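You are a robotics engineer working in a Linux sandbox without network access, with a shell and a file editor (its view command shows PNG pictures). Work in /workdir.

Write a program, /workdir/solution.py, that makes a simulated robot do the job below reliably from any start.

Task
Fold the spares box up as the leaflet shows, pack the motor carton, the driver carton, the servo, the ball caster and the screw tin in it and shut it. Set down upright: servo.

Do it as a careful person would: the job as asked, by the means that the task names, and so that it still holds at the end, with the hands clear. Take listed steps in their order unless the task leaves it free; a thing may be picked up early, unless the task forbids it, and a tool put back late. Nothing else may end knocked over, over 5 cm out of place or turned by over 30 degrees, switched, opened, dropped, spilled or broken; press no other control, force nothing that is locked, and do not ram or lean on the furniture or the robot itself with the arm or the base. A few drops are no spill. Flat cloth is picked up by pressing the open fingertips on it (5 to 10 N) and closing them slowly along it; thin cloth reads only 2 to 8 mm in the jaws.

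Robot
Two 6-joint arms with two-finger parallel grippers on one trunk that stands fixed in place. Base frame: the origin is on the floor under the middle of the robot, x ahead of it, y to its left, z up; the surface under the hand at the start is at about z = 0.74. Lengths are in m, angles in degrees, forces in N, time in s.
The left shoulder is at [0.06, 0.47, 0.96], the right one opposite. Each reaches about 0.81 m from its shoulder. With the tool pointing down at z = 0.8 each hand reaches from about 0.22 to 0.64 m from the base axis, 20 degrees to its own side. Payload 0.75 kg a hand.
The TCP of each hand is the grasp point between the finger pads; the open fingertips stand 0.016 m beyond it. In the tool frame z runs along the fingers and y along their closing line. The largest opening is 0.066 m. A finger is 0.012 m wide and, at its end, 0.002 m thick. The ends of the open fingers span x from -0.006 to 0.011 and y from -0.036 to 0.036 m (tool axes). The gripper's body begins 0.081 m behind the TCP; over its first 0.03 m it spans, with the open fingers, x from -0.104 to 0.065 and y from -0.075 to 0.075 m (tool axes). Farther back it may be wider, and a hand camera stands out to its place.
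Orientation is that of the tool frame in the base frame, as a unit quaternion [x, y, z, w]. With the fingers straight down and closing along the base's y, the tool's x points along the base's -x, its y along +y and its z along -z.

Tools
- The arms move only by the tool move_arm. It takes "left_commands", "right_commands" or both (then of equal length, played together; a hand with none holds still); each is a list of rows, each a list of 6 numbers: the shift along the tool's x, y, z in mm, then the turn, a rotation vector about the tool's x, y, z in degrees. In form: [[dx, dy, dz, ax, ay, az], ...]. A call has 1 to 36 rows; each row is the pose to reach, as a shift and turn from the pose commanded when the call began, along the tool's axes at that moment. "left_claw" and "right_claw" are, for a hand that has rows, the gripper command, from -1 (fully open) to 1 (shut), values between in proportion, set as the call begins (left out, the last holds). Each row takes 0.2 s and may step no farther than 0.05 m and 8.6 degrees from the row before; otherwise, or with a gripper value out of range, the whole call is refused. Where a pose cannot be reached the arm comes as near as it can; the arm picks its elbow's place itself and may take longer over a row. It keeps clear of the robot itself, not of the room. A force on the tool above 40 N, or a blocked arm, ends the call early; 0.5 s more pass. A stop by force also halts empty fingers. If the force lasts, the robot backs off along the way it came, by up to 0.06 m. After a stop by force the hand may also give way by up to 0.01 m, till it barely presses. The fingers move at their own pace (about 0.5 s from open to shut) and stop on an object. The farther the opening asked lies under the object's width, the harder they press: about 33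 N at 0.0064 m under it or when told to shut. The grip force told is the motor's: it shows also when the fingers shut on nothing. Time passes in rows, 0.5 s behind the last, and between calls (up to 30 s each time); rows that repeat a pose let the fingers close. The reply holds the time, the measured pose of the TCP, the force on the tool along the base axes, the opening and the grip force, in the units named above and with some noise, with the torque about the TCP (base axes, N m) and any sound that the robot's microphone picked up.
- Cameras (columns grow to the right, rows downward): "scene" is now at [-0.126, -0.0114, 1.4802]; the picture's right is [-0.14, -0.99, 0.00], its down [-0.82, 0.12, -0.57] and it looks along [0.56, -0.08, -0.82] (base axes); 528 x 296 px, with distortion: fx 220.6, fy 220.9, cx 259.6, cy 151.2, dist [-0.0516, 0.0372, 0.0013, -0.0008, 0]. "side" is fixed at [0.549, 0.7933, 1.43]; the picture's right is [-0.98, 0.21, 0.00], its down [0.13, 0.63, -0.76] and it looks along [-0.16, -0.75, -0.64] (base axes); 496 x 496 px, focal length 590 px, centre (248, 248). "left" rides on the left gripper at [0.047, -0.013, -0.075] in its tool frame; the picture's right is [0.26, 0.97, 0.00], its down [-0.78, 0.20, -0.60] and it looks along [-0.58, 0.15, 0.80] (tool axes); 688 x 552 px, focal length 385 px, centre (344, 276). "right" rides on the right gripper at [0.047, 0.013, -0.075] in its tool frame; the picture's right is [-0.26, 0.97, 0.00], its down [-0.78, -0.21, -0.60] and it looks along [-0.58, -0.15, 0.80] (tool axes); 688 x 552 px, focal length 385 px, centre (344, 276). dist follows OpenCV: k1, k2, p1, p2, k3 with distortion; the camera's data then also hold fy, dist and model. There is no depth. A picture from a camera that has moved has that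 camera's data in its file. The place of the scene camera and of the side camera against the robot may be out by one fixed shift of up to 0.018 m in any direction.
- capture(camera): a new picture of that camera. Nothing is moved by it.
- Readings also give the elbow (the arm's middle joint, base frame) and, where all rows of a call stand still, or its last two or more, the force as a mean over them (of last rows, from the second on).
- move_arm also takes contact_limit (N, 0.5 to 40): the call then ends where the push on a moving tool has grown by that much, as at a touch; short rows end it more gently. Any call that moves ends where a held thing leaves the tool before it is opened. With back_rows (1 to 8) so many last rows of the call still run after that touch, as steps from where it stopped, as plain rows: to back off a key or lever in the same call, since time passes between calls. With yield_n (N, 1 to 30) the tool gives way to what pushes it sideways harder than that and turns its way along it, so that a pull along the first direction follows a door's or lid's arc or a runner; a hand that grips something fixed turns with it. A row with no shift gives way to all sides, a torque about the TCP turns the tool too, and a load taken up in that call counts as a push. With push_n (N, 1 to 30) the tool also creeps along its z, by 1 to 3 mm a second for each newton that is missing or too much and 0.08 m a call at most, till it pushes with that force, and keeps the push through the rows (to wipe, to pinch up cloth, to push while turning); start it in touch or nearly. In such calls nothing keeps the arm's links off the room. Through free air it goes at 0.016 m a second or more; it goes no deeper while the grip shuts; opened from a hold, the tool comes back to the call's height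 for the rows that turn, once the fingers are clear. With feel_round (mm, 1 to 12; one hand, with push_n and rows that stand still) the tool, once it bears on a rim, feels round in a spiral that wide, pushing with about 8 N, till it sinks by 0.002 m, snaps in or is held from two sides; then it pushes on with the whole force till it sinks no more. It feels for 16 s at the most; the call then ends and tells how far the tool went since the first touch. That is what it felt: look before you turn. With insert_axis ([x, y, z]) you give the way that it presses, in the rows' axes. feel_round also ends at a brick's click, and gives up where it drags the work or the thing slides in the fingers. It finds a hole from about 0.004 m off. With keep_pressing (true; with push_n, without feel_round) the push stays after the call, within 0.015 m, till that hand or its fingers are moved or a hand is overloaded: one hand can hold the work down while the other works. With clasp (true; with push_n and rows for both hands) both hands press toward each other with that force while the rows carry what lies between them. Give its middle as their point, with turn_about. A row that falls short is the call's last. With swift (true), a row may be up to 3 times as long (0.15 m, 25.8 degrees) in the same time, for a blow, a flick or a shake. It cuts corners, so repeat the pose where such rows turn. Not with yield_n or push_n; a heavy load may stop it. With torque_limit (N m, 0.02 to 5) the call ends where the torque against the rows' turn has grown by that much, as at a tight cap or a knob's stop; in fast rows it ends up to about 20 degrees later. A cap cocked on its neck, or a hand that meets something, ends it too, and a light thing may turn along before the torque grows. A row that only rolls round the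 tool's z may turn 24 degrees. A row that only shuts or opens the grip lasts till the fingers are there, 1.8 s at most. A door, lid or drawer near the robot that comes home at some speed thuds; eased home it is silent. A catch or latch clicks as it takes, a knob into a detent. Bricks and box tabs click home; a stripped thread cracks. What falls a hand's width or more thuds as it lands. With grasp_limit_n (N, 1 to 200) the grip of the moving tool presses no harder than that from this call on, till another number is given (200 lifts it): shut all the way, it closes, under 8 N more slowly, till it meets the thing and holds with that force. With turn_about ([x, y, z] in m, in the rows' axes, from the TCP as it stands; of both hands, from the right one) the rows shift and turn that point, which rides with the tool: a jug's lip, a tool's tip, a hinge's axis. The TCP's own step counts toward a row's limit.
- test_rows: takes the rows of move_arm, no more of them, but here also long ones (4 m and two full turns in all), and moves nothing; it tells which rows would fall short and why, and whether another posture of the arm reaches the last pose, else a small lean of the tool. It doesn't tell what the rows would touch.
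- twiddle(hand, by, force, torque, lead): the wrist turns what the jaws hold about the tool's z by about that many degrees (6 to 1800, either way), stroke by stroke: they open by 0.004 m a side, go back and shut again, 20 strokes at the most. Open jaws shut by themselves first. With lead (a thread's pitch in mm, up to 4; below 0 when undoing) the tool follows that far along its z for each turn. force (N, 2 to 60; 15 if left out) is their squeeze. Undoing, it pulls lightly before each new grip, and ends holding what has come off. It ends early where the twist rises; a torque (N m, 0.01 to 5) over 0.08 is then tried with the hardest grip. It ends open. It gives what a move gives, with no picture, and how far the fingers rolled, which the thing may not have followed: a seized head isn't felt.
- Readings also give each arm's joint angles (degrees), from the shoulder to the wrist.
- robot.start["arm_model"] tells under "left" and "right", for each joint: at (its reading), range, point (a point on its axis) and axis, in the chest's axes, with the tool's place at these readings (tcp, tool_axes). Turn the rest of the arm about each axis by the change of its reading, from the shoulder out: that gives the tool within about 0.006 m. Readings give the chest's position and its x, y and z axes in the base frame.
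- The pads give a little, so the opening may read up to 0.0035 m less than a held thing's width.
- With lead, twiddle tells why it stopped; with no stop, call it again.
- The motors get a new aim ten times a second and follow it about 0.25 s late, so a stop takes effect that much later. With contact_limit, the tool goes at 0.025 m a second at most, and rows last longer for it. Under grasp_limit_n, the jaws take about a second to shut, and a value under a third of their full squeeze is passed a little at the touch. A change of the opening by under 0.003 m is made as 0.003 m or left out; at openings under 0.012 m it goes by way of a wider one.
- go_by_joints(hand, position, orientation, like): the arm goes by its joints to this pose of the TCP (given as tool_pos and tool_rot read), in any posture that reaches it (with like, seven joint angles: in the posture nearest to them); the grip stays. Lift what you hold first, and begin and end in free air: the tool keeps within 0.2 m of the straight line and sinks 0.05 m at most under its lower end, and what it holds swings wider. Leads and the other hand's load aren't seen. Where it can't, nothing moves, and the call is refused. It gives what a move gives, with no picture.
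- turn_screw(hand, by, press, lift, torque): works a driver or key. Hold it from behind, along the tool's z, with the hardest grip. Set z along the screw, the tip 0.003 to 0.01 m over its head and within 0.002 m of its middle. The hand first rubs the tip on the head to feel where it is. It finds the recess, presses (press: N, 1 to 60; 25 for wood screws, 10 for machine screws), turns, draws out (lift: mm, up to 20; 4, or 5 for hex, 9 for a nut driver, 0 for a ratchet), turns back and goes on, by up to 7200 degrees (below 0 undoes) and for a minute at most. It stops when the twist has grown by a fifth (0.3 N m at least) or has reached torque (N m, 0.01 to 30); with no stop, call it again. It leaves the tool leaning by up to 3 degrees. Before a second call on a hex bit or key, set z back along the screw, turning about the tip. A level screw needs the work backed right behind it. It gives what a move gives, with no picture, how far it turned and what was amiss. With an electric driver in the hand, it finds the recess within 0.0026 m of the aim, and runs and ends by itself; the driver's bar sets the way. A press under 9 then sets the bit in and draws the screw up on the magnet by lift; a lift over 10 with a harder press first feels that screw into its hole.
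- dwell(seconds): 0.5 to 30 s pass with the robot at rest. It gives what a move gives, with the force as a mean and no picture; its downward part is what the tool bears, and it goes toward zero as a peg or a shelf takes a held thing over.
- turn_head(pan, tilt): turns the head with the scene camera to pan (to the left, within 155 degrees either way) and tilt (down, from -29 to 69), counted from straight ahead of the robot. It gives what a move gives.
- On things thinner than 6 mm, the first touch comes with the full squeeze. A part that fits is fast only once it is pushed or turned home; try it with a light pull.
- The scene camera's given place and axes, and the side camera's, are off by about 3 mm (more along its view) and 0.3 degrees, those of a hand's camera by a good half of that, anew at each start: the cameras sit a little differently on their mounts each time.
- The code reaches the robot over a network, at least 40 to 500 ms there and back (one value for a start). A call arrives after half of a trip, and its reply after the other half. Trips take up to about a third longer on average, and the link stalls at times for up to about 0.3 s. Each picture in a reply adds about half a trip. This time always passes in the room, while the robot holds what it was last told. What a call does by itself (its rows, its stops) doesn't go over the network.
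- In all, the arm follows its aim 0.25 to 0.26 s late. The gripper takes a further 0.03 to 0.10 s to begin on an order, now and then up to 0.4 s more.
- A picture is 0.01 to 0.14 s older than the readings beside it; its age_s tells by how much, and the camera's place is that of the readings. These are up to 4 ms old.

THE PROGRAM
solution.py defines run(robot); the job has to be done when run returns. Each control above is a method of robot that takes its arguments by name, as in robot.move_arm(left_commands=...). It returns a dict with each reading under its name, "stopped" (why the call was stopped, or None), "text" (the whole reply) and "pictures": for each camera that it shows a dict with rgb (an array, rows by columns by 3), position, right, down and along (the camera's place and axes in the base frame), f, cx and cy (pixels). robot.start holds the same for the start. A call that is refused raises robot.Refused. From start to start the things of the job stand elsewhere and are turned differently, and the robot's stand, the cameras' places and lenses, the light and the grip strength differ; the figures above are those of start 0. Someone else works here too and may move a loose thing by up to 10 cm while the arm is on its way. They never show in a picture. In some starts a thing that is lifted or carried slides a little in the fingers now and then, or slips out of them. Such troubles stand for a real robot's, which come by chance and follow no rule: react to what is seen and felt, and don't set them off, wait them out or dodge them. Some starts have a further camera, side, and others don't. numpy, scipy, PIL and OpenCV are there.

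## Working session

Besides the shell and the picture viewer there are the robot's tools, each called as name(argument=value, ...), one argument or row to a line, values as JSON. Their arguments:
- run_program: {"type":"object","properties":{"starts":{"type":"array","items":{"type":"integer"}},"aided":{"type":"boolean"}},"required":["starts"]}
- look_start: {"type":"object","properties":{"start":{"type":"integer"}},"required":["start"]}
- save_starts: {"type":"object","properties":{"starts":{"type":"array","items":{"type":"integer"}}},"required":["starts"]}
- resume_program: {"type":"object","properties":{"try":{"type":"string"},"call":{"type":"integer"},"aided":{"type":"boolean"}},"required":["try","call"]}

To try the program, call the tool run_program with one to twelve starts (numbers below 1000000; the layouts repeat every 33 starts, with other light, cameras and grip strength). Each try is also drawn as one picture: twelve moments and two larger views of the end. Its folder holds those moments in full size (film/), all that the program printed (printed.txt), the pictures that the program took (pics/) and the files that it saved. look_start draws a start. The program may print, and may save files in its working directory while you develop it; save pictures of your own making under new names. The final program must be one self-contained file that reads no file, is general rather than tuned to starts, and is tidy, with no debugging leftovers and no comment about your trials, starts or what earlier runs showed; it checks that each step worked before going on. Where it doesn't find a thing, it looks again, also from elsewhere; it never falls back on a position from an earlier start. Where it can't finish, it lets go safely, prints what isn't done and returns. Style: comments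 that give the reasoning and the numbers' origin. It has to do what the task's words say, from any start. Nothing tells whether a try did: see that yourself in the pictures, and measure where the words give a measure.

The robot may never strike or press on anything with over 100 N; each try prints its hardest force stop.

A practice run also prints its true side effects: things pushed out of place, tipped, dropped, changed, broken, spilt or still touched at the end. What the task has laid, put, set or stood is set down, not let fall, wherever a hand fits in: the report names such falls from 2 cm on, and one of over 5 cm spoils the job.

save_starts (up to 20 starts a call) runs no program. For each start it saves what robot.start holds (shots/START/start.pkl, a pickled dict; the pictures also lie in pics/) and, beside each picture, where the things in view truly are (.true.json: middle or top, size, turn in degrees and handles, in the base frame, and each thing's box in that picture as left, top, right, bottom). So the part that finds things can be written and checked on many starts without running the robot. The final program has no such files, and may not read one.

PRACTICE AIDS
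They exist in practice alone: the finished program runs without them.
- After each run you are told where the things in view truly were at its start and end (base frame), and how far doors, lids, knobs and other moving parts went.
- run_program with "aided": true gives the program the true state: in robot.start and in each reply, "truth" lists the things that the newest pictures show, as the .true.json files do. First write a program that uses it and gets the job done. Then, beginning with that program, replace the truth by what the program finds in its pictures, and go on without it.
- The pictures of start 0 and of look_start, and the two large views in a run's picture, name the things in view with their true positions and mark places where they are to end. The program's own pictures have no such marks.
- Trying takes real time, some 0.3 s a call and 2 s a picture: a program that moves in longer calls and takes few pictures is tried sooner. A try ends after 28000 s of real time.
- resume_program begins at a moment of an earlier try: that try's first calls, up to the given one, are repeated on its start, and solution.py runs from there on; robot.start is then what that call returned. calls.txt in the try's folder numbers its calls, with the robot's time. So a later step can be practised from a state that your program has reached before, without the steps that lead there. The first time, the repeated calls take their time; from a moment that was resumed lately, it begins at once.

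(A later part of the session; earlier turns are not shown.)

```bash
cd /workdir; cat src/h_job.py; cat v/harness.py v/x3.py v/build.py
```

```text
# ---------------------------------------------------------------- the job

# Where the box lies for each step so that both arms can do it: x, y and turn, and how far its
# middle has to be from the table's near edge, for the table to bear what is pressed down.
PLACES = {("side", NEAR): (0.392, 0.16, 0, 0.135), ("side", FAR): (0.373, 0.17, 4, 0.1),
          ("ears", NEAR): (0.385, 0.17, -5, 0.1), ("ears", FAR): (0.352, 0.18, 4, 0.095),
          "front": (0.39, 0.08, 0, 0.105), "back": (0.38, 0.06, 0, 0.1), "flap": (0.38, 0.06, -6, 0.1),
          ("wing", NEAR): (0.38, 0.06, -20, 0.1), ("wing", FAR): (0.38, 0.06, 6, 0.1),
          "pack": (0.36, 0.0, 0, 0.075)}
FRONT_RANGES = {"front": (0, 94), "rim": (0, 98), "inner": (0, 110)}
SPRUNG = {"front": 40, "rim": 56, "inner": 48}      # a rolled front wall that was let go unlocked
TRAY = {"front": 90, "rim": 82, "inner": 97, **{n: 89 for s in (NEAR, FAR) for n in (("side", s), ("ear", s, FRONT))}}


class Job(Packer):
    """The steps in the leaflet's order, each looked at and repeated till it has worked."""

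    def __init__(self, robot):
        super().__init__(robot)
        self.firm = set()       # the creases that have been given their last, firm touch

    def place(self, step):
        x, y, yaw, inset = PLACES[step]
        return max(x, self.edge + inset), y, yaw

    def look(self, ranges={}, **how):
        if self.locked:
            self.angles.update(TRAY)
        super().look({n: r for n, r in ranges.items() if not (self.locked and n in TRAY)}, **how)

    def saw(self, *creases, **how):
        """Look at creases that were worked on, each given as (name, expected, lowest, highest)."""
        self.angles.update({c[0]: c[1] for c in creases})
        self.look({c[0]: c[2:] for c in creases}, **how)

    def swept(self, places):
        """How much the box would run into on its way through these poses."""
        things = ~self.plain & (GRID[..., 0] > self.edge + 0.015) | (self.ground > 0)
        shapes = [P for B in line(self.box, places, 0.02, 4 * DEG) for P in faces(B, self.angles)[::2]]
        return np.sum(things * grid_cover(shapes))

    def way_to(self, place):
        """Poses for dragging the blank. Under the fingertips it turns by only about 0.6 radians
        per metre that it slides, so it is led to and fro where the way is too short."""
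        x, y, yaw = place
        start, left = self.box[:2, 3], wrap(yaw * DEG - rotvec(self.box)[2])
        ways = []
        for aside, stroke, count in product((0, -0.025), (0, 0.04, 0.08, 0.12), (1, 2, 3)):
            stops = np.array([start, (min(start[0], x) + aside, start[1]),
                              *[(x + aside, y + stroke), (x + aside, y)] * count, (x, y)])
            run = np.cumsum(np.linalg.norm(np.diff(stops, axis=0), axis=1))
            way = [on_table(*p, yaw - a) for p, a in zip(stops[1:], left * (1 - run / (run[-1] + 1e-9)) / DEG)]
            ways.append((self.swept(way) + 5 * max(abs(left) - 0.6 * run[-1], 0) / DEG + 20 * run[-1], way))
        return min(ways, key=lambda w: w[0])[1]

    def bring(self, place, slack=1):
        """Slide the empty box to the place where the arms can do the next step."""
        for ease in (1, 1, 1.3, 1.6, 2, 2.5):
            off = inv(on_table(*place)) @ self.box
            if np.all(abs(np.r_[off[:2, 3], rotvec(off)[2]]) < max(slack, ease) * np.array([0.008, 0.012, 3.5 * DEG])):
                return
            if not self.haul(place):
                self.drag(self.way_to(place))
            self.saw()
        raise GiveUp("the box does not slide to the place of work")

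    # Each step below returns True if its aim is reached. If not, it does one piece of work
    # towards it and looks at the result.

    def clear_table(self):
        self.find_all(THINGS)
        # The caster goes first, to get a spot on the brown table, where it shows best.
        todo = sorted(filter(self.in_the_way, self.things), key=lambda n: n != "ball caster")
        if todo:
            self.map_table()
        for name in todo:
            if not self.inspect(name, self.things[name]) or not self.in_the_way(name) or self.park(name):
                break
        return not todo

    def raise_side(self, s):
        side, ear, place = ("side", s), ("ear", s, REAR), self.place(("side", s))
        angle, bent = self.angles[side], self.angles[ear]
        if side in self.firm and angle > 70:
            return True
        if angle > 35:
            self.bring(place, 4)
            self.crease_side(s, place)
            self.firm.add(side)
            self.saw((side, 78, angle - 8, 96), (ear, bent, 0, 44), far=s == FAR)
        elif bent < 12 and angle < 12:
            self.bring(place)
            self.pinch((115.5 * s, 73.5), V, 52.7, -s * V)
            self.saw((ear, 20, 0, 36), far=s == FAR)
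        else:
            self.bring(place, 2)
            self.saw((side, self.tip_side(s), angle - 4, 84), (ear, bent, 0, 44), far=s == FAR)

    def tuck_ears(self, s):
        todo = [e for e in (REAR, FRONT) if ("ear", s, e) not in self.firm]
        if not todo:
            return True
        self.bring(self.place(("ears", s)))
        along = lean(20, -42) if s == NEAR else lean(0, -40)
        closing = turn(along, 30 * DEG * (s == NEAR)) @ np.cross(Z, along)
        self.pin("right", (72, -162) if s == NEAR else (-55, -158), along, closing, force=8)
        worked = []
        for e in todo:
            # A turned ear hardly shows, so only the jaws can tell that it has come along.
            ear = "ear", s, e
            if self.crease_ear(s, e):
                self.firm.add(ear)
            worked.append((ear, 80, 66, 96) if ear in self.firm else (ear, 35, 0, 96))
            self.angles[ear] = worked[-1][1]
        self.away("right")
        self.saw(*worked, (("side", s), 78, 60, 96))

    def fold_front(self):
        if self.locked:
            return True
        if self.angles["front"] < 9:
            self.bring(self.place(("ears", NEAR)))
            self.set_crease(FRONT, ("ear", NEAR, REAR), 60)
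            return self.saw(("front", 19, 0, 44))
        self.bring(self.place("front"))
        if self.angles["front"] < 80:
            self.hold_side(self.place("front"))
            self.roll_front()
            self.angles.update(SPRUNG)
            self.squeeze_front()
        else:
            self.take_front("right", -20)
        self.lock_tabs()
        self.away("right")
        self.grip("left", 0.024)
        self.look(FRONT_RANGES)

    def raise_back(self):
        if self.angles["back"] + 0.75 * self.angles["lid"] > 29:
            return True
        self.bring(self.place("back"), 3)
        self.set_back(self.place("back"))
        self.angles.update({("ear", s, REAR): 84 for s in (NEAR, FAR)})
        self.saw(("back", 37, 0, 64), ("lid", 0, -8, 24))

    def slide(self, place):
        """Slide the tray by its front wall; the right hand keeps hold of it."""
        self.away("left")
        self.take_front("right")
        self.carry("right", place)

    def let_go(self):
        self.grip("right", 0.03)
        self.away("right")

    def fold_wing(self, s):
        if self.angles["wing", s] > 76:
            return True
        self.slide(self.place(("wing", s)))
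        held = self.crease_wing(s)
        self.let_go()
        self.saw((("wing", s), 87, 64 * held, 112))

    def fold_flap(self):
        if self.angles["flap"] > 40:
            return True
        self.slide(self.place("flap"))
        self.crease_flap()
        self.let_go()
        self.saw(("back", self.angles["back"], 10, 64))

    def pack(self):
        gap, turned = apart(self.box, on_table(*self.place("pack")))
        if not self.packed and (gap > 0.015 or turned > 6 * DEG):
            self.slide(self.place("pack"))
            self.let_go()
            return self.saw()
        self.map_table()
        self.check_box(250)     # the shadows of what is packed look brown, too
        inside = self.view_of(apply(self.box, [0, 0, 0.01]), 0.27)
        todo = [name for name in THINGS if name not in self.packed or self.look_inside(name, inside) is None]
        missing = self.find_all(todo)
        # What the jaws had till its place may just be hard to see there, unless it shows outside.
        self.packed -= set(todo) - set(missing)
        if self.packed == set(THINGS):
            self.saw()
            return True
        # What has slipped into the box is taken again and set down properly, before anything lands on it.
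        for name in set(missing) - self.packed:
            T = self.look_inside(name, inside)
            if T is not None:
                self.things[name] = T
                if not self.stow(name):
                    self.packed.add(name)
                return False
        for name in todo:
            if name not in missing and (not self.inspect(name, self.things[name]) or self.stow(name)):
                return False

    def close(self):
        # Without its flap tucked in, the lid springs back to some 50 degrees at either crease.
        nearly = self.angles["back"] + self.angles["lid"] > 150
        if nearly and "lid" in self.firm and self.angles["back"] + self.angles["lid"] > 168:
            return True
        if nearly:
            self.come("right", self.on_lid(90), OPEN)
        else:
            self.angles["flap"] = 62
            self.slide(self.place("pack"))
            self.lift_lid()
            self.lower_lid()
            self.tuck_flap()
        self.firm.discard("lid")
        self.angles.update(back=90, lid=90, flap=90)
        if self.press_home():
            self.firm.add("lid")
        if not nearly:
            self.follow({"left": [shifted(self.arms["left"].now, self.box[:3, :3] @ (0, 0.02, 0.02))]})
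        self.away("right")
        self.saw(("back", 90, 30, 94), ("lid", 90, 0, 94))

    def steps(self):
        """What is to be done, the step that does it, and the creases that it works on."""
        for s, name in ((NEAR, "near"), (FAR, "far")):
            yield f"raise the {name} side wall", partial(self.raise_side, s), {("side", s): (0, 96), ("ear", s, REAR): (0, 44)}
        for s, name in ((FAR, "far"), (NEAR, "near")):
            yield f"turn the {name} ears in", partial(self.tuck_ears, s), {("ear", s, e): (0, 96) for e in (FRONT, REAR)}
        yield "roll the front wall over and lock it", self.fold_front, FRONT_RANGES
        yield "crease the back wall", self.raise_back, {"back": (0, 64), "lid": (-8, 24)}
        for s, name in ((NEAR, "near"), (FAR, "far")):
            yield f"crease the lid's {name} wing", partial(self.fold_wing, s), {("wing", s): (0, 112)}
        yield "crease the lid's flap", self.fold_flap, {"back": (0, 64), "lid": (-8, 24)}
        yield "pack the five things", self.pack, {}
        yield "shut the lid", self.close, {"back": (30, 94), "lid": (0, 94)}

    def withdraw(self):
        """Let go, without dropping a load from a height, and take both hands away."""
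        arm = self.arms["right"]
        if self.load and arm.width > THINGS[self.load].width - 0.005:
            self.put_down()
        self.load = None
        for hand in HANDS:
            self.grip(hand, min(self.arms[hand].width + 0.02, OPEN), grasp_limit_n=200)
        for hand in HANDS:
            self.away(hand)

    def insist(self, step, doubts={}, tries=8):
        """Repeat a step till it has worked. After a mishap, let go and look again first."""
        upset = False
        for _ in range(tries):
            try:
                if upset:
                    self.withdraw()
                    self.look(doubts, close=False)
                    self.look(doubts)
                    upset = False
                if step():
                    return
            except Upset as mishap:
                print("beginning the step anew:", mishap)
                self.note("UPSET %s" % mishap)
                upset = True
        raise GiveUp("the step keeps going wrong")

    def do(self, step, doubts):
        if step not in (self.pack, self.close):
            self.insist(self.clear_table, tries=14)
        self.insist(step, doubts, 20 if step == self.pack else 8)


def run(robot):
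    job = Job(robot)
    todo = list(job.steps())
    try:
        job.calibrate()
        while todo:
            job.do(*todo[0][1:])
            todo.pop(0)
    except (GiveUp, Upset, robot.Refused) as reason:
        print(f"Giving up: {reason}. Not done:", "; ".join(step[0] for step in todo))
    try:
        job.withdraw()
    except (Upset, robot.Refused) as reason:
        print("The hands could not be taken clear:", reason)
import sys; sys.path.insert(0,'/workdir/v')
from x3 import *
run=runner(whole)
from chk import *
from x2 import NAMES,QUIET
import traceback,time
Top=Job if 'Job' in globals() else Folder
class X(Top):
    """logs against the truth when aided; keeps all pictures"""
    def __init__(s,robot):
        s.f=open('log.txt','w',buffering=1);s.n=-1;s.shots=[];s.tang={};s.tthings={};s.gauge=np.eye(4);s.last={};s.fresh=[];s.marks={}
        s.t0=time.time();Top.__init__(s,robot)
    def p(s,*a): print(s.n,*a,file=s.f)
    def truth(s,r):
        for t in r.get('truth',[]):
            s.tthings[t['name']]=t
            if 'now' in t and t['name'][11:] in NAMES: s.tang[NAMES[t['name'][11:]]]=t['now']
        s.fresh=r.get('truth',[])
    def take(s,r):
        s.n+=1;s.truth(r)
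        for l in r['text'].split('\n'):
            if not l.startswith(QUIET+('taken',)): s.p('#',l[:200])
        if r.get('stopped') and getattr(s,'verbose',0): s.p('STOP',repr(r['stopped']),[k for k in r if 'sound' in k or 'heard' in k])
        Top.take(s,r)
        if r.get('stopped') and 'held thing' not in r['stopped']: s.note('stop L','left');s.note('stop R','right')
        return r
    def tbox(s):
        if 'spares box' not in s.tthings: return None
        b=s.tthings['spares box'];A=[(0,0)];B=[b['centre'][:2]];yaw=b['yaw']
        piv={'front wall':(0,-.0765),'back wall':(0,.0765),'left side':(-.0915,0),'right side':(.0915,0)}
        for t in s.fresh:
            if t['name'][11:] in piv and 'pivot' in t: A.append(piv[t['name'][11:]]);B.append(t['pivot'][:2])
        A=np.array(A,float);B=np.array(B);a=A-A.mean(0);b=B-B.mean(0)
        if np.ptp(A,axis=0).max()>0.1: yaw=(np.degrees(np.arctan2((a[:,0]*b[:,1]-a[:,1]*b[:,0]).sum(),(a*b).sum()))+yaw)/2
        R=turn(UP,yaw*DEG);return pose(R,[*(B.mean(0)-R[:2,:2]@A.mean(0)),TABLE])
    def shot(s,name):
        s.flush();r=s.robot.capture(camera=name);s.n+=1;s.truth(r);pic=r['pictures'][name]
        s.shots.append(dict(n=s.n,cam=name,pic=pic,q={h:s.arms[h].q for h in HANDS},w={h:s.arms[h].width for h in HANDS},ang=dict(s.tang),things=dict(s.tthings),tbox=s.tbox(),gauge=s.gauge,box=s.box,angles=dict(s.angles)))
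        return r
    def picture(s,name): return s.shot(name)['pictures'][name]
    def view(s,name,*a):
        v=Top.view(s,name,*a);s.shots[-1]['camera']=v.camera.copy();return v
    def cap(s,*cams):
        for c in cams:
            if c!='side' or s.has_side: s.shot(c)
    def boxerr(s):
        T=s.tbox()
        if T is None: return ''
        d=inv(s.gauge@T)@s.box;return 'err(%.1f %.1f %.1f)'%(*d[:2,3]*1000,rotvec(d)[2]/DEG)
    def look(s,ranges={},far=False,close=True):
        t=time.time();Top.look(s,ranges,far=far,close=close);s.shots[-1]['ranges']=ranges;s.shots[-1]['hand']=close
        s.p('look',s.boxerr(),' '.join('%s=%.0f%s'%(nm(k),v,'/%.0f'%s.tang[k] if k in s.tang else '') for k,v in s.angles.items() if k in ranges or abs(v-s.tang.get(k,v))>2.5),'(%.3f %.3f %.0f)'%(*s.box[:2,3],rotvec(s.box)[2]/DEG))
        if getattr(s,'cheat',0):
            for k,v in s.tang.items():
                if abs(v-s.angles[k])>6 and any(NAMES.get(t['name'][11:])==k for t in s.fresh): s.angles[k]=v
    def swing(s,h,q,depth=3):
        if depth<3: s.p('split',h,depth)
        Top.swing(s,h,q,depth)
    def report(s,sightings,misses):
        s.p('calib',' '.join('%s%.1f'%(g[0][0],np.linalg.norm(m)) for g,m in zip(sightings,misses)),s.boxerr(),'t%.0f'%(time.time()-s.t0))
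        if s.tbox() is not None: s.gauge=s.box@inv(s.tbox())
        s.sightings=sightings
    def note(s,tag,h=None):
        o=''
        if 'spares box' in s.tthings: b=s.tthings['spares box'];o='(%.3f %.3f %.0f%s)'%(*b['centre'][:2],b['yaw'],' t%s'%b['tilt'] if b['tilt'] else '')
        if h: a=s.arms[h];o+=' tip%s F%s w%.1f'%(s.where(h).round().astype(int).tolist(),a.force.round().astype(int).tolist(),a.width*1000)
        s.p(tag,o,' '.join('%s=%.0f'%(nm(k),v) for k,v in s.tang.items() if abs(v-s.last.get(k,0))>0.9))
        s.last={k:(v if abs(v-s.last.get(k,0))>0.9 else s.last.get(k,0)) for k,v in s.tang.items()}
    def tell(s):
        T=s.tbox()
        if T is not None: s.p('things',' '.join('%s%s%s'%(n[:5],(apply(inv(T),s.tthings[n]['centre'])*1000).round().astype(int).tolist(),' t%s'%s.tthings[n]['tilt'] if s.tthings[n].get('tilt') else '') for n in THINGS if n in s.tthings).replace(', ',','))
    def withdraw(s):
        Top.withdraw(s);s.tell()
    def state(s): return {k:v for k,v in s.__dict__.items() if k not in ('f','robot','shots','marks','reply')}
    def mark(s,tag):
        pickle.dump((s.n,s.state()),open('marks.pk','ab'));s.p('MARK',tag,'t%.0f'%(time.time()-s.t0))
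    def save(s):
        s.flush()
    def flush(s):
        for h in s.shots: pickle.dump({**h,'pic':{**h['pic'],'rgb':cv2.imencode('.png',h['pic']['rgb'],[cv2.IMWRITE_PNG_COMPRESSION,1])[1]}},open('shots.pk','ab'))
        s.shots.clear()
def frames(f):
    f=open(f,'rb')
    while f.peek(1): yield pickle.load(f)
def load_shots(run,keep=lambda h:True):
    import os;d='/workdir/runs/'+run
    if os.path.exists(d+'/shots.pkl'): return [h for h in pickle.load(open(d+'/shots.pkl','rb')) if keep(h)]
    return [{**h,'pic':{**h['pic'],'rgb':cv2.imdecode(h['pic']['rgb'],1)}} for h in frames(d+'/shots.pk') if keep(h)]
def load_marks(run):
    import os;d='/workdir/runs/'+run
    return pickle.load(open(d+'/marks.pkl','rb')) if os.path.exists(d+'/marks.pkl') else dict(frames(d+'/marks.pk'))
def runner(f,resume=None):
    def run(robot):
        if resume:
            e=X.__new__(X);e.__dict__.update(load_marks(resume[0])[resume[1]])
            e.f=open('log.txt','w',buffering=1);e.robot=robot;e.shots=[];e.marks={};e.t0=time.time();e.reply=robot.start;e.load=getattr(e,'load',None);e.clicks=getattr(e,'clicks',0);e.things=getattr(e,'things',{});e.packed=getattr(e,'packed',set());e.firm=getattr(e,'firm',set())
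        else: e=X(robot);e.has_side='side' in robot.start['pictures']
        try: f(e)
        except Exception: print(" | ".join(l.strip()[-60:] for l in traceback.format_exc().split("\n") if "File" in l and "src" in l)[-300:],traceback.format_exc().strip().split("\n")[-1][:300],file=e.f)
        e.p('END t%.0f cpu%.0f'%(time.time()-e.t0,time.process_time()));e.save()
    return run

def whole(e,first=0,last=99):
    if not hasattr(e,'seam'): e.calibrate();e.mark('calibrated')
    for k,(text,step,doubts) in enumerate(e.steps()):
        if first<=k<=last: e.do(step,doubts);e.mark('%d %s'%(k,text))
    e.withdraw();e.cap('side','scene');e.note('end');e.p({nm(k):round(v) for k,v in e.tang.items()})

def replay(e,s):
    """the View that the program made of a kept shot"""
    v=View(s['pic'],s['camera'])
    if s['cam'] in HANDS:
        arm=e.arms[s['cam']];fingers=hand_points(arm.actual(s['q'][s['cam']]),s['w'][s['cam']])[:-len(HULL)].reshape(2,-1,3)
        for f in fingers: cv2.fillConvexPoly(v.rgb,cv2.convexHull(v.project(f).round().astype(np.int32)),(0.01,)*3)
    return v
"""concatenate src into one file without the logging lines"""
import glob,re,sys,ast
s=''.join(open(f).read() for f in sorted(glob.glob('/workdir/src/[a-z]_*.py')))
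s=re.sub(r'(?m)^ *self\.(note|cap|report)\(.*\n','',s)
ast.parse(s)
open(sys.argv[1] if len(sys.argv)>1 else '/workdir/solution.py','w').write(s)
print(len(s.splitlines()),'lines;',sum(len(l)>120 for l in s.splitlines()),'over 120')
```

```bash
cd /workdir
cp v/harness.py solution.py; cat v/brief.sh
```

```text
# brief.sh RUN [from] [to]
awk -v a=${2:-0} -v b=${3:-99999} '$1>=a && $1<=b' /workdir/runs/$1/log.txt | grep -v "^[0-9]*   press\|in box.*False\|^[0-9]* \(down\|shut\|pinched\|held\|ear clamp\|ear over\|third\|half\|narrow\)" | sed -e 's/rim=90\/[0-9]* inner=90\/[0-9]* //' | cut -c1-${W:-150}
```

run_program(
  starts=[164,185,186,132,133,134,135,136,137,138,139,140],
  aided=true,
)

```text
start 164: the program ran to its end; ended at 817 s after 496 calls; force stops 0; side effects: spares inner is still touched; picture: runs/063_start164/film.png
truly, at the start (base frame, m): spares box middle [0.447, 0.084, 0.741], turned -22.0 degrees; motor carton middle [0.628, -0.182, 0.755], turned 50.0 degrees; spares box inside top [0.448, 0.086, 0.743], turned -22.0 degrees; driver carton middle [0.606, -0.079, 0.749], turned -125.0 degrees; servo middle [0.356, -0.121, 0.755], turned 23.0 degrees; ball caster middle [0.466, -0.192, 0.751], turned 38.0 degrees; screw tin middle [0.373, -0.19, 0.75], turned -13.0 degrees; spares box left front ear middle [0.303, 0.032, 0.741], turned to -0.0 degrees (shut 90.0, open 0.0); spares box left side middle [0.341, 0.126, 0.741], turned to 0.0 degrees (shut 90.0, open 0.0); red plug middle [0.381, -0.28, 0.746], turned -90.0 degrees; spares box inner wall middle [0.391, -0.056, 0.741], turned to 0.0 degrees (shut 90.0, open 0.0); spares box wall top middle [0.401, -0.032, 0.741], turned to -0.0 degrees (shut 90.0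, open 0.0); spares box front wall middle [0.41, -0.008, 0.741], turned to -0.0 degrees (shut 90.0, open 0.0); orange plug middle [0.381, -0.325, 0.746], turned -90.0 degrees; spares box left back ear middle [0.377, 0.218, 0.741], turned to 0.0 degrees (shut 90.0, open 0.0); yellow plug middle [0.381, -0.37, 0.746], turned -90.0 degrees
truly, at the end (base frame, m): spares box middle [0.39, 0.18, 0.742], turned 3.0 degrees; motor carton middle [0.628, -0.182, 0.755], turned 50.0 degrees; spares box inside top [0.39, 0.182, 0.743], turned 3.0 degrees; driver carton middle [0.557, -0.164, 0.749], turned -135.0 degrees; servo middle [0.326, -0.155, 0.755], turned 90.0 degrees; ball caster middle [0.466, -0.192, 0.751], turned 38.0 degrees; screw tin middle [0.373, -0.19, 0.75], turned -13.0 degrees; spares box inner wall middle [0.398, 0.029, 0.741], turned to 0.1 degrees (shut 90.0, open 0.0); spares box wall top middle [0.396, 0.055, 0.742], turned to -0.1 degrees (shut 90.0, open 0.0); spares box left front ear middle [0.298, 0.074, 0.763], turned to -0.5 degrees (shut 90.0, open 0.0); spares box front wall middle [0.395, 0.081, 0.742], turned to -0.0 degrees (shut 90.0, open 0.0); spares box right front ear middle [0.492, 0.083, 0.763], turned to -0.8 degrees (shut 90.0, open 0.0); spares box left side middle [0.294, 0.175, 0.764], turned to 76.6 degrees (shut 90.0, open 0.0); spares box right side middle [0.486, 0.185, 0.764], turned to 77.8 degrees (shut 90.0, open 0.0); spares box right back ear middle [0.458, 0.261, 0.769], turned to 80.4 degrees (shut 90.0, open 0.0); spares box left back ear middle [0.293, 0.274, 0.764], turned to 9.2 degrees (shut 90.0, open 0.0)
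truly, parts that move: spares box left front ear turns from 90 (shut) to 0 (open) degrees: -0 at the start, -0.8 to 0.2 on the way, -0.5 at the end; spares box left side turns from 90 (shut) to 0 (open) degrees: 0 at the start, -0.1 to 131.6 on the way, 76.6 at the end; spares box inner wall turns from 90 (shut) to 0 (open) degrees: 0 at the start, 0 to 0.2 on the way, 0.1 at the end; spares box wall top turns from 90 (shut) to 0 (open) degrees: -0 at the start, -0.1 to 0.3 on the way, -0.1 at the end; spares box front wall turns from 90 (shut) to 0 (open) degrees: -0 at the start, -0.3 to 1 on the way, -0 at the end; spares box left back ear turns from 90 (shut) to 0 (open) degrees: 0 at the start, 0 to 49.3 on the way, 9.2 at the end; spares box left lid wing turns from 90 (shut) to 0 (open) degrees: 0 at the start, 0 to 0.3 on the way, 0.2 at the end; spares box lid flap turns from 90 (shut) to 0 (open) degrees: 0 at the start, 0 to 0.1 on the way, 0.1 at the end
beginning the step anew: the left arm cannot reach [0.493 0.085 0.835]
beginning the step anew: the left arm cannot reach [0.491 0.082 0.809]
beginning the step anew: the left arm cannot reach [0.489 0.079 0.835]
beginning the step anew: the left arm cannot reach [0.489 0.078 0.835]
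beginning the step anew: the left arm cannot reach [0.488 0.077 0.834]
beginning the step anew: the left arm cannot reach [0.494 0.084 0.835]
beginning the step anew: the left arm cannot reach [0.491 0.082 0.835]
beginning the step anew: the left arm cannot reach [0.487 0.078 0.809]

start 185: the program ran to its end; ended at 1611 s after 825 calls; force stops 0; side effects: none; picture: runs/063_start185/film.png
truly, at the start (base frame, m): spares box middle [0.472, 0.04, 0.741], turned -3.0 degrees; motor carton middle [0.562, -0.17, 0.755], turned -73.0 degrees; spares box inside top [0.472, 0.042, 0.743], turned -3.0 degrees; driver carton middle [0.668, -0.192, 0.749], turned 0.0 degrees; servo middle [0.438, -0.186, 0.755], turned -21.0 degrees; ball caster middle [0.37, -0.187, 0.751], turned -179.0 degrees; screw tin middle [0.3, -0.182, 0.75], turned -163.0 degrees; spares box left side middle [0.358, 0.046, 0.741], turned to 0.0 degrees (shut 90.0, open 0.0); spares box left front ear middle [0.353, -0.056, 0.741], turned to -0.0 degrees (shut 90.0, open 0.0); spares box left back ear middle [0.363, 0.145, 0.741], turned to 0.0 degrees (shut 90.0, open 0.0); spares box front wall middle [0.467, -0.059, 0.741], turned to -0.0 degrees (shut 90.0, open 0.0); spares box back wall middle [0.477, 0.139, 0.741], turned to -0.0 degrees (shut 90.0, open 0.0); spares box wall top middle [0.465, -0.085, 0.741], turned to -0.0 degrees (shut 90.0, open 0.0); spares box inner wall middle [0.464, -0.11, 0.741], turned to 0.0 degrees (shut 90.0, open 0.0); spares box left lid wing middle [0.378, 0.241, 0.741], turned to 0.0 degrees (shut 90.0, open 0.0); orange lead middle [0.455, -0.327, 0.743]
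truly, at the end (base frame, m): green plug middle [0.331, -0.415, 0.746], turned -90.0 degrees; yellow plug middle [0.331, -0.37, 0.746], turned -90.0 degrees; green lead middle [0.455, -0.417, 0.743]; orange plug middle [0.331, -0.325, 0.746], turned -90.0 degrees; yellow lead middle [0.455, -0.372, 0.743]; orange lead middle [0.455, -0.327, 0.743]; red plug middle [0.331, -0.28, 0.746], turned -90.0 degrees; red lead middle [0.455, -0.282, 0.743]; green plug middle [0.579, -0.415, 0.746], turned -90.0 degrees; yellow plug middle [0.579, -0.37, 0.746], turned -90.0 degrees; orange t-shirt middle [0.533, 0.74, 0.77], its own corners (two of the hem, then the upper outer ends) [[0.456, 0.76, 0.742], [0.522, 0.711, 0.745], [0.521, 0.654, 0.741], [0.478, 0.829, 0.741]], the middle of its top edge [0.632, 0.715, 0.749], 18% lying open; orange plug middle [0.579, -0.325, 0.746], turned -90.0 degrees; red plug middle [0.579, -0.28, 0.746], turned -90.0 degrees
truly, parts that move: spares box left side turns from 90 (shut) to 0 (open) degrees: 0 at the start, 0 to 130.4 on the way, 89.2 at the end; spares box left front ear turns from 90 (shut) to 0 (open) degrees: -0 at the start, -1.4 to 140.7 on the way, 89.6 at the end; spares box left back ear turns from 90 (shut) to 0 (open) degrees: 0 at the start, 0 to 142.1 on the way, 89.5 at the end; spares box front wall turns from 90 (shut) to 0 (open) degrees: -0 at the start, -1.3 to 91.4 on the way, 89.4 at the end; spares box back wall turns from 90 (shut) to 0 (open) degrees: -0 at the start, -3.8 to 90.6 on the way, 87.2 at the end; spares box wall top turns from 90 (shut) to 0 (open) degrees: -0 at the start, -0.1 to 96.9 on the way, 82.3 at the end; spares box inner wall turns from 90 (shut) to 0 (open) degrees: 0 at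 the start, 0 to 109 on the way, 96.7 at the end; spares box left lid wing turns from 90 (shut) to 0 (open) degrees: 0 at the start, -0.3 to 143.7 on the way, 87.5 at the end
beginning the step anew: the box has been moved
beginning the step anew: the box does not look as it should
beginning the step anew: the box does not look as it should

start 186: the program ran to its end; ended at 1524 s after 831 calls; force stops 0; side effects: none; picture: runs/063_start186/film.png
truly, at the start (base frame, m): spares box middle [0.366, 0.163, 0.741], turned -14.0 degrees; motor carton middle [0.488, -0.143, 0.755], turned 28.0 degrees; spares box inside top [0.367, 0.165, 0.743], turned -14.0 degrees; driver carton middle [0.544, -0.03, 0.749], turned -86.0 degrees; servo middle [0.455, -0.064, 0.755], turned -120.0 degrees; ball caster middle [0.373, -0.092, 0.751], turned 85.0 degrees; screw tin middle [0.292, -0.085, 0.75], turned -32.0 degrees; spares box inner wall middle [0.33, 0.017, 0.741], turned to 0.0 degrees (shut 90.0, open 0.0); red plug middle [0.281, -0.23, 0.746], turned -90.0 degrees; red lead middle [0.405, -0.232, 0.743]; spares box wall top middle [0.336, 0.041, 0.741], turned to -0.0 degrees (shut 90.0, open 0.0); spares box front wall middle [0.343, 0.066, 0.741], turned to -0.0 degrees (shut 90.0, open 0.0); orange plug middle [0.281, -0.275, 0.746], turned -90.0 degrees; spares box right front ear middle [0.453, 0.037, 0.741], turned to -0.0 degrees (shut 90.0, open 0.0); spares box left front ear middle [0.231, 0.091, 0.741], turned to -0.0 degrees (shut 90.0, open 0.0); orange lead middle [0.405, -0.277, 0.743]
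truly, at the end (base frame, m): green plug middle [0.281, -0.365, 0.746], turned -90.0 degrees; green lead middle [0.405, -0.367, 0.743]; yellow plug middle [0.281, -0.32, 0.746], turned -90.0 degrees; yellow lead middle [0.405, -0.322, 0.743]; orange plug middle [0.281, -0.275, 0.746], turned -90.0 degrees; orange lead middle [0.405, -0.277, 0.743]; green plug middle [0.529, -0.365, 0.746], turned -90.0 degrees; yellow plug middle [0.529, -0.32, 0.746], turned -90.0 degrees; red plug middle [0.281, -0.23, 0.746], turned -90.0 degrees; red lead middle [0.405, -0.232, 0.743]; wiring chart middle [0.689, -0.575, 0.873], turned -90.0 degrees; orange plug middle [0.529, -0.275, 0.746], turned -90.0 degrees; orange t-shirt middle [0.483, 0.79, 0.77], its own corners (two of the hem, then the upper outer ends) [[0.406, 0.81, 0.742], [0.472, 0.761, 0.745], [0.471, 0.704, 0.741], [0.428, 0.879, 0.741]], the middle of its top edge [0.582, 0.765, 0.749], 18% lying open; red plug middle [0.529, -0.23, 0.746], turned -90.0 degrees
truly, parts that move: spares box inner wall turns from 90 (shut) to 0 (open) degrees: 0 at the start, 0 to 109.6 on the way, 99.1 at the end; spares box wall top turns from 90 (shut) to 0 (open) degrees: -0 at the start, -0.1 to 96.6 on the way, 79.9 at the end; spares box front wall turns from 90 (shut) to 0 (open) degrees: -0 at the start, -1.6 to 91.2 on the way, 89.4 at the end; spares box right front ear turns from 90 (shut) to 0 (open) degrees: -0 at the start, -0.7 to 140 on the way, 89.6 at the end; spares box left front ear turns from 90 (shut) to 0 (open) degrees: -0 at the start, -0.8 to 141.2 on the way, 89.6 at the end; spares box lid flap turns from 90 (shut) to 0 (open) degrees: 0 at the start, -14.9 to 104.3 on the way, 86.4 at the end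; spares box left lid wing turns from 90 (shut) to 0 (open) degrees: 0 at the start, -0.4 to 144.1 on the way, 87.5 at the end; spares box lid turns from 90 (shut) to 0 (open) degrees: 0 at the start, -2.1 to 93.1 on the way, 93.1 at the end

start 132: the program ran to its end; ended at 2026 s after 1141 calls; force stops 9, the hardest at 42 N; side effects: spares front is still touched; spares lid is still touched; picture: runs/063_start132/film.png
truly, at the start (base frame, m): spares box middle [0.387, 0.093, 0.741], turned -21.0 degrees; motor carton middle [0.637, -0.116, 0.755], turned 4.0 degrees; spares box inside top [0.388, 0.095, 0.743], turned -21.0 degrees; driver carton middle [0.627, -0.183, 0.749], turned 158.0 degrees; servo middle [0.398, -0.131, 0.755], turned -71.0 degrees; ball caster middle [0.308, -0.104, 0.751], turned -174.0 degrees; screw tin middle [0.315, -0.173, 0.75], turned 165.0 degrees; red plug middle [0.331, -0.28, 0.746], turned -90.0 degrees; spares box left side middle [0.28, 0.133, 0.741], turned to 0.0 degrees (shut 90.0, open 0.0); orange plug middle [0.331, -0.325, 0.746], turned -90.0 degrees; spares box left back ear middle [0.315, 0.226, 0.741], turned to 0.0 degrees (shut 90.0, open 0.0); spares box back wall middle [0.422, 0.186, 0.741], turned to -0.0 degrees (shut 90.0, open 0.0); red lead middle [0.455, -0.282, 0.743]; spares box left front ear middle [0.245, 0.038, 0.741], turned to -0.0 degrees (shut 90.0, open 0.0); spares box front wall middle [0.352, 0.0, 0.741], turned to -0.0 degrees (shut 90.0, open 0.0); yellow plug middle [0.331, -0.37, 0.746], turned -90.0 degrees
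truly, at the end (base frame, m): spares box middle [0.369, -0.006, 0.741], turned -1.0 degrees; motor carton middle [0.423, 0.0, 0.758], turned 88.0 degrees; spares box inside top [0.369, -0.004, 0.743], turned -1.0 degrees; driver carton middle [0.324, -0.02, 0.752], turned -93.0 degrees; servo middle [0.376, -0.023, 0.758], turned -91.0 degrees; ball caster middle [0.377, 0.041, 0.754], turned -149.0 degrees; screw tin middle [0.322, 0.031, 0.753], turned 163.0 degrees; spares box wall top middle [0.367, -0.079, 0.787], turned to 76.8 degrees (shut 90.0, open 0.0); spares box front wall middle [0.367, -0.083, 0.764], turned to 90.1 degrees (shut 90.0, open 0.0); spares box inner wall middle [0.367, -0.076, 0.766], turned to 102.1 degrees (shut 90.0, open 0.0); spares box back wall middle [0.371, 0.07, 0.764], turned to 91.3 degrees (shut 90.0, open 0.0); spares box lid middle [0.37, 0.02, 0.838], turned to 42.5 degrees (shut 90.0, open 0.0); spares box left front ear middle [0.304, -0.078, 0.765], turned to 90.3 degrees (shut 90.0, open 0.0); spares box right front ear middle [0.431, -0.081, 0.765], turned to 90.5 degrees (shut 90.0, open 0.0); spares box right back ear middle [0.438, 0.058, 0.765], turned to 107.0 degrees (shut 90.0, open 0.0); spares box left back ear middle [0.303, 0.061, 0.765], turned to 106.8 degrees (shut 90.0, open 0.0)
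truly, parts that move: spares box left side turns from 90 (shut) to 0 (open) degrees: 0 at the start, -0.1 to 131.6 on the way, 88.5 at the end; spares box left back ear turns from 90 (shut) to 0 (open) degrees: 0 at the start, 0 to 142.4 on the way, 106.8 at the end; spares box back wall turns from 90 (shut) to 0 (open) degrees: -0 at the start, -3.8 to 91.3 on the way, 91.3 at the end; spares box left front ear turns from 90 (shut) to 0 (open) degrees: -0 at the start, -1.3 to 140.6 on the way, 90.3 at the end; spares box front wall turns from 90 (shut) to 0 (open) degrees: -0 at the start, -1.8 to 91 on the way, 90.1 at the end; spares box inner wall turns from 90 (shut) to 0 (open) degrees: 0 at the start, -0.1 to 117.4 on the way, 102.1 at the end; spares box left lid wing turns from 90 (shut) to 0 (open) degrees: 0 at the start, 0 to 144.2 on the way, 85.8 at the end; spares box lid flap turns from 90 (shut) to 0 (open) degrees: 0 at the start, -14.6 to 104.5 on the way, 60.1 at the end
beginning the step anew: the ball caster has been moved
beginning the step anew: stopped in row 3 (right hand): the force on the tool passed its limit at 40 N (the readings are from after the stop); the commanded pose is now the measured one
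beginning the step anew: stopped in row 1 (left hand): the force on the tool passed its limit at 40 N (the readings are from after the stop); the commanded pose is now the measured one
beginning the step anew: stopped in row 1 (left hand): the force on the tool passed its limit at 40 N (the readings are from after the stop); the commanded pose is now the measured one
beginning the step anew: stopped in row 1 (left hand): the force on the tool passed its limit at 42 N (the readings are from after the stop); the commanded pose is now the measured one
beginning the step anew: stopped in row 1 (left hand): the force on the tool passed its limit at 40 N (the readings are from after the stop); the commanded pose is now the measured one
beginning the step anew: stopped in row 1 (left hand): the force on the tool passed its limit at 41 N (the readings are from after the stop); the commanded pose is now the measured one
beginning the step anew: stopped in row 1 (left hand): the force on the tool passed its limit at 40 N (the readings are from after the stop); the commanded pose is now the measured one
beginning the step anew: stopped in row 1 (left hand): the force on the tool passed its limit at 40 N (the readings are from after the stop); the commanded pose is now the measured one
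beginning the step anew: stopped in row 1 (left hand): the force on the tool passed its limit at 40 N (the readings are from after the stop); the commanded pose is now the measured one

start 133: the program ran to its end; ended at 1482 s after 783 calls; force stops 0; side effects: none; picture: runs/063_start133/film.png
truly, at the start (base frame, m): spares box middle [0.421, 0.02, 0.741], turned -11.0 degrees; motor carton middle [0.689, -0.227, 0.755], turned 96.0 degrees; spares box inside top [0.422, 0.022, 0.743], turned -11.0 degrees; driver carton middle [0.583, -0.258, 0.749], turned -175.0 degrees; servo middle [0.5, -0.241, 0.755], turned -101.0 degrees; ball caster middle [0.375, -0.223, 0.751], turned -18.0 degrees; screw tin middle [0.277, -0.206, 0.75], turned 168.0 degrees; spares box left side middle [0.309, 0.042, 0.741], turned to 0.0 degrees (shut 90.0, open 0.0); spares box left back ear middle [0.329, 0.139, 0.741], turned to 0.0 degrees (shut 90.0, open 0.0); spares box back wall middle [0.44, 0.118, 0.741], turned to -0.0 degrees (shut 90.0, open 0.0); spares box left front ear middle [0.29, -0.058, 0.741], turned to -0.0 degrees (shut 90.0, open 0.0); spares box left lid wing middle [0.357, 0.233, 0.741], turned to 0.0 degrees (shut 90.0, open 0.0); spares box front wall middle [0.402, -0.077, 0.741], turned to -0.0 degrees (shut 90.0, open 0.0); spares box lid middle [0.458, 0.21, 0.741], turned to 0.0 degrees (shut 90.0, open 0.0); spares box wall top middle [0.398, -0.103, 0.741], turned to -0.0 degrees (shut 90.0, open 0.0); spares box right side middle [0.534, -0.002, 0.741], turned to 0.0 degrees (shut 90.0, open 0.0)
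truly, at the end (base frame, m): green plug middle [0.331, -0.515, 0.746], turned -90.0 degrees; yellow plug middle [0.331, -0.47, 0.746], turned -90.0 degrees; orange plug middle [0.331, -0.425, 0.746], turned -90.0 degrees; red plug middle [0.331, -0.38, 0.746], turned -90.0 degrees; green lead middle [0.455, -0.517, 0.743]; yellow lead middle [0.455, -0.472, 0.743]; orange lead middle [0.455, -0.427, 0.743]; red lead middle [0.455, -0.382, 0.743]; orange t-shirt middle [0.533, 0.64, 0.77], its own corners (two of the hem, then the upper outer ends) [[0.456, 0.66, 0.742], [0.522, 0.611, 0.745], [0.521, 0.554, 0.741], [0.478, 0.729, 0.741]], the middle of its top edge [0.632, 0.615, 0.749], 18% lying open; green plug middle [0.579, -0.515, 0.746], turned -90.0 degrees; yellow plug middle [0.579, -0.47, 0.746], turned -90.0 degrees; orange plug middle [0.579, -0.425, 0.746], turned -90.0 degrees; red plug middle [0.579, -0.38, 0.746], turned -90.0 degrees
truly, parts that move: spares box left side turns from 90 (shut) to 0 (open) degrees: 0 at the start, -0.1 to 130.8 on the way, 89.1 at the end; spares box left back ear turns from 90 (shut) to 0 (open) degrees: 0 at the start, 0 to 142.3 on the way, 89.5 at the end; spares box back wall turns from 90 (shut) to 0 (open) degrees: -0 at the start, -2.9 to 90.6 on the way, 87.2 at the end; spares box left front ear turns from 90 (shut) to 0 (open) degrees: -0 at the start, -0.8 to 141.2 on the way, 89.6 at the end; spares box left lid wing turns from 90 (shut) to 0 (open) degrees: 0 at the start, -0.2 to 144.4 on the way, 87.5 at the end; spares box front wall turns from 90 (shut) to 0 (open) degrees: -0 at the start, -2.2 to 91 on the way, 89.4 at the end; spares box lid turns from 90 (shut) to 0 (open) degrees: 0 at the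 start, -3.4 to 92.8 on the way, 92.8 at the end; spares box wall top turns from 90 (shut) to 0 (open) degrees: -0 at the start, -0.2 to 96.8 on the way, 79.8 at the end
beginning the step anew: the ball caster has been moved

start 134: the program ran to its end; ended at 1032 s after 567 calls; force stops 0; side effects: none; picture: runs/063_start134/film.png
truly, at the start (base frame, m): spares box middle [0.472, 0.051, 0.741], turned 7.0 degrees; motor carton middle [0.592, -0.204, 0.755], turned 101.0 degrees; spares box inside top [0.471, 0.053, 0.743], turned 7.0 degrees; driver carton middle [0.698, -0.168, 0.749], turned -162.0 degrees; servo middle [0.515, -0.178, 0.755], turned -170.0 degrees; ball caster middle [0.365, -0.178, 0.751], turned -113.0 degrees; screw tin middle [0.309, -0.072, 0.75], turned -150.0 degrees; spares box left back ear middle [0.346, 0.135, 0.741], turned to 0.0 degrees (shut 90.0, open 0.0); spares box left side middle [0.358, 0.037, 0.741], turned to 0.0 degrees (shut 90.0, open 0.0); spares box back wall middle [0.459, 0.15, 0.741], turned to -0.0 degrees (shut 90.0, open 0.0); spares box left lid wing middle [0.344, 0.233, 0.741], turned to 0.0 degrees (shut 90.0, open 0.0); orange lead middle [0.455, -0.327, 0.743]; red lead middle [0.455, -0.282, 0.743]; yellow lead middle [0.455, -0.372, 0.743]; orange plug middle [0.331, -0.325, 0.746], turned -90.0 degrees; yellow plug middle [0.331, -0.37, 0.746], turned -90.0 degrees
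truly, at the end (base frame, m): spares box middle [0.356, -0.48, 0.807], turned 1.0 degrees; motor carton middle [0.592, -0.204, 0.755], turned 101.0 degrees; spares box inside top [0.355, -0.478, 0.808], turned 1.0 degrees; driver carton middle [0.698, -0.168, 0.749], turned -162.0 degrees; servo middle [0.515, -0.178, 0.755], turned -170.0 degrees; ball caster middle [0.365, -0.17, 0.751], turned -112.0 degrees; screw tin middle [0.29, -0.147, 0.75], turned -144.0 degrees; spares box inner wall middle [0.354, -0.55, 0.871], turned to 59.7 degrees (shut 90.0, open 0.0); spares box wall top middle [0.355, -0.574, 0.866], turned to 51.9 degrees (shut 90.0, open 0.0); spares box left front ear middle [0.289, -0.55, 0.845], turned to 84.6 degrees (shut 90.0, open 0.0); spares box front wall middle [0.356, -0.565, 0.843], turned to 51.4 degrees (shut 90.0, open 0.0); spares box right front ear middle [0.421, -0.548, 0.851], turned to 84.0 degrees (shut 90.0, open 0.0); spares box left side middle [0.26, -0.477, 0.824], turned to 82.2 degrees (shut 90.0, open 0.0); spares box right side middle [0.449, -0.474, 0.833], turned to 82.4 degrees (shut 90.0, open 0.0); spares box left back ear middle [0.284, -0.402, 0.813], turned to 83.6 degrees (shut 90.0, open 0.0); spares box right back ear middle [0.423, -0.398, 0.818], turned to 80.6 degrees (shut 90.0, open 0.0)
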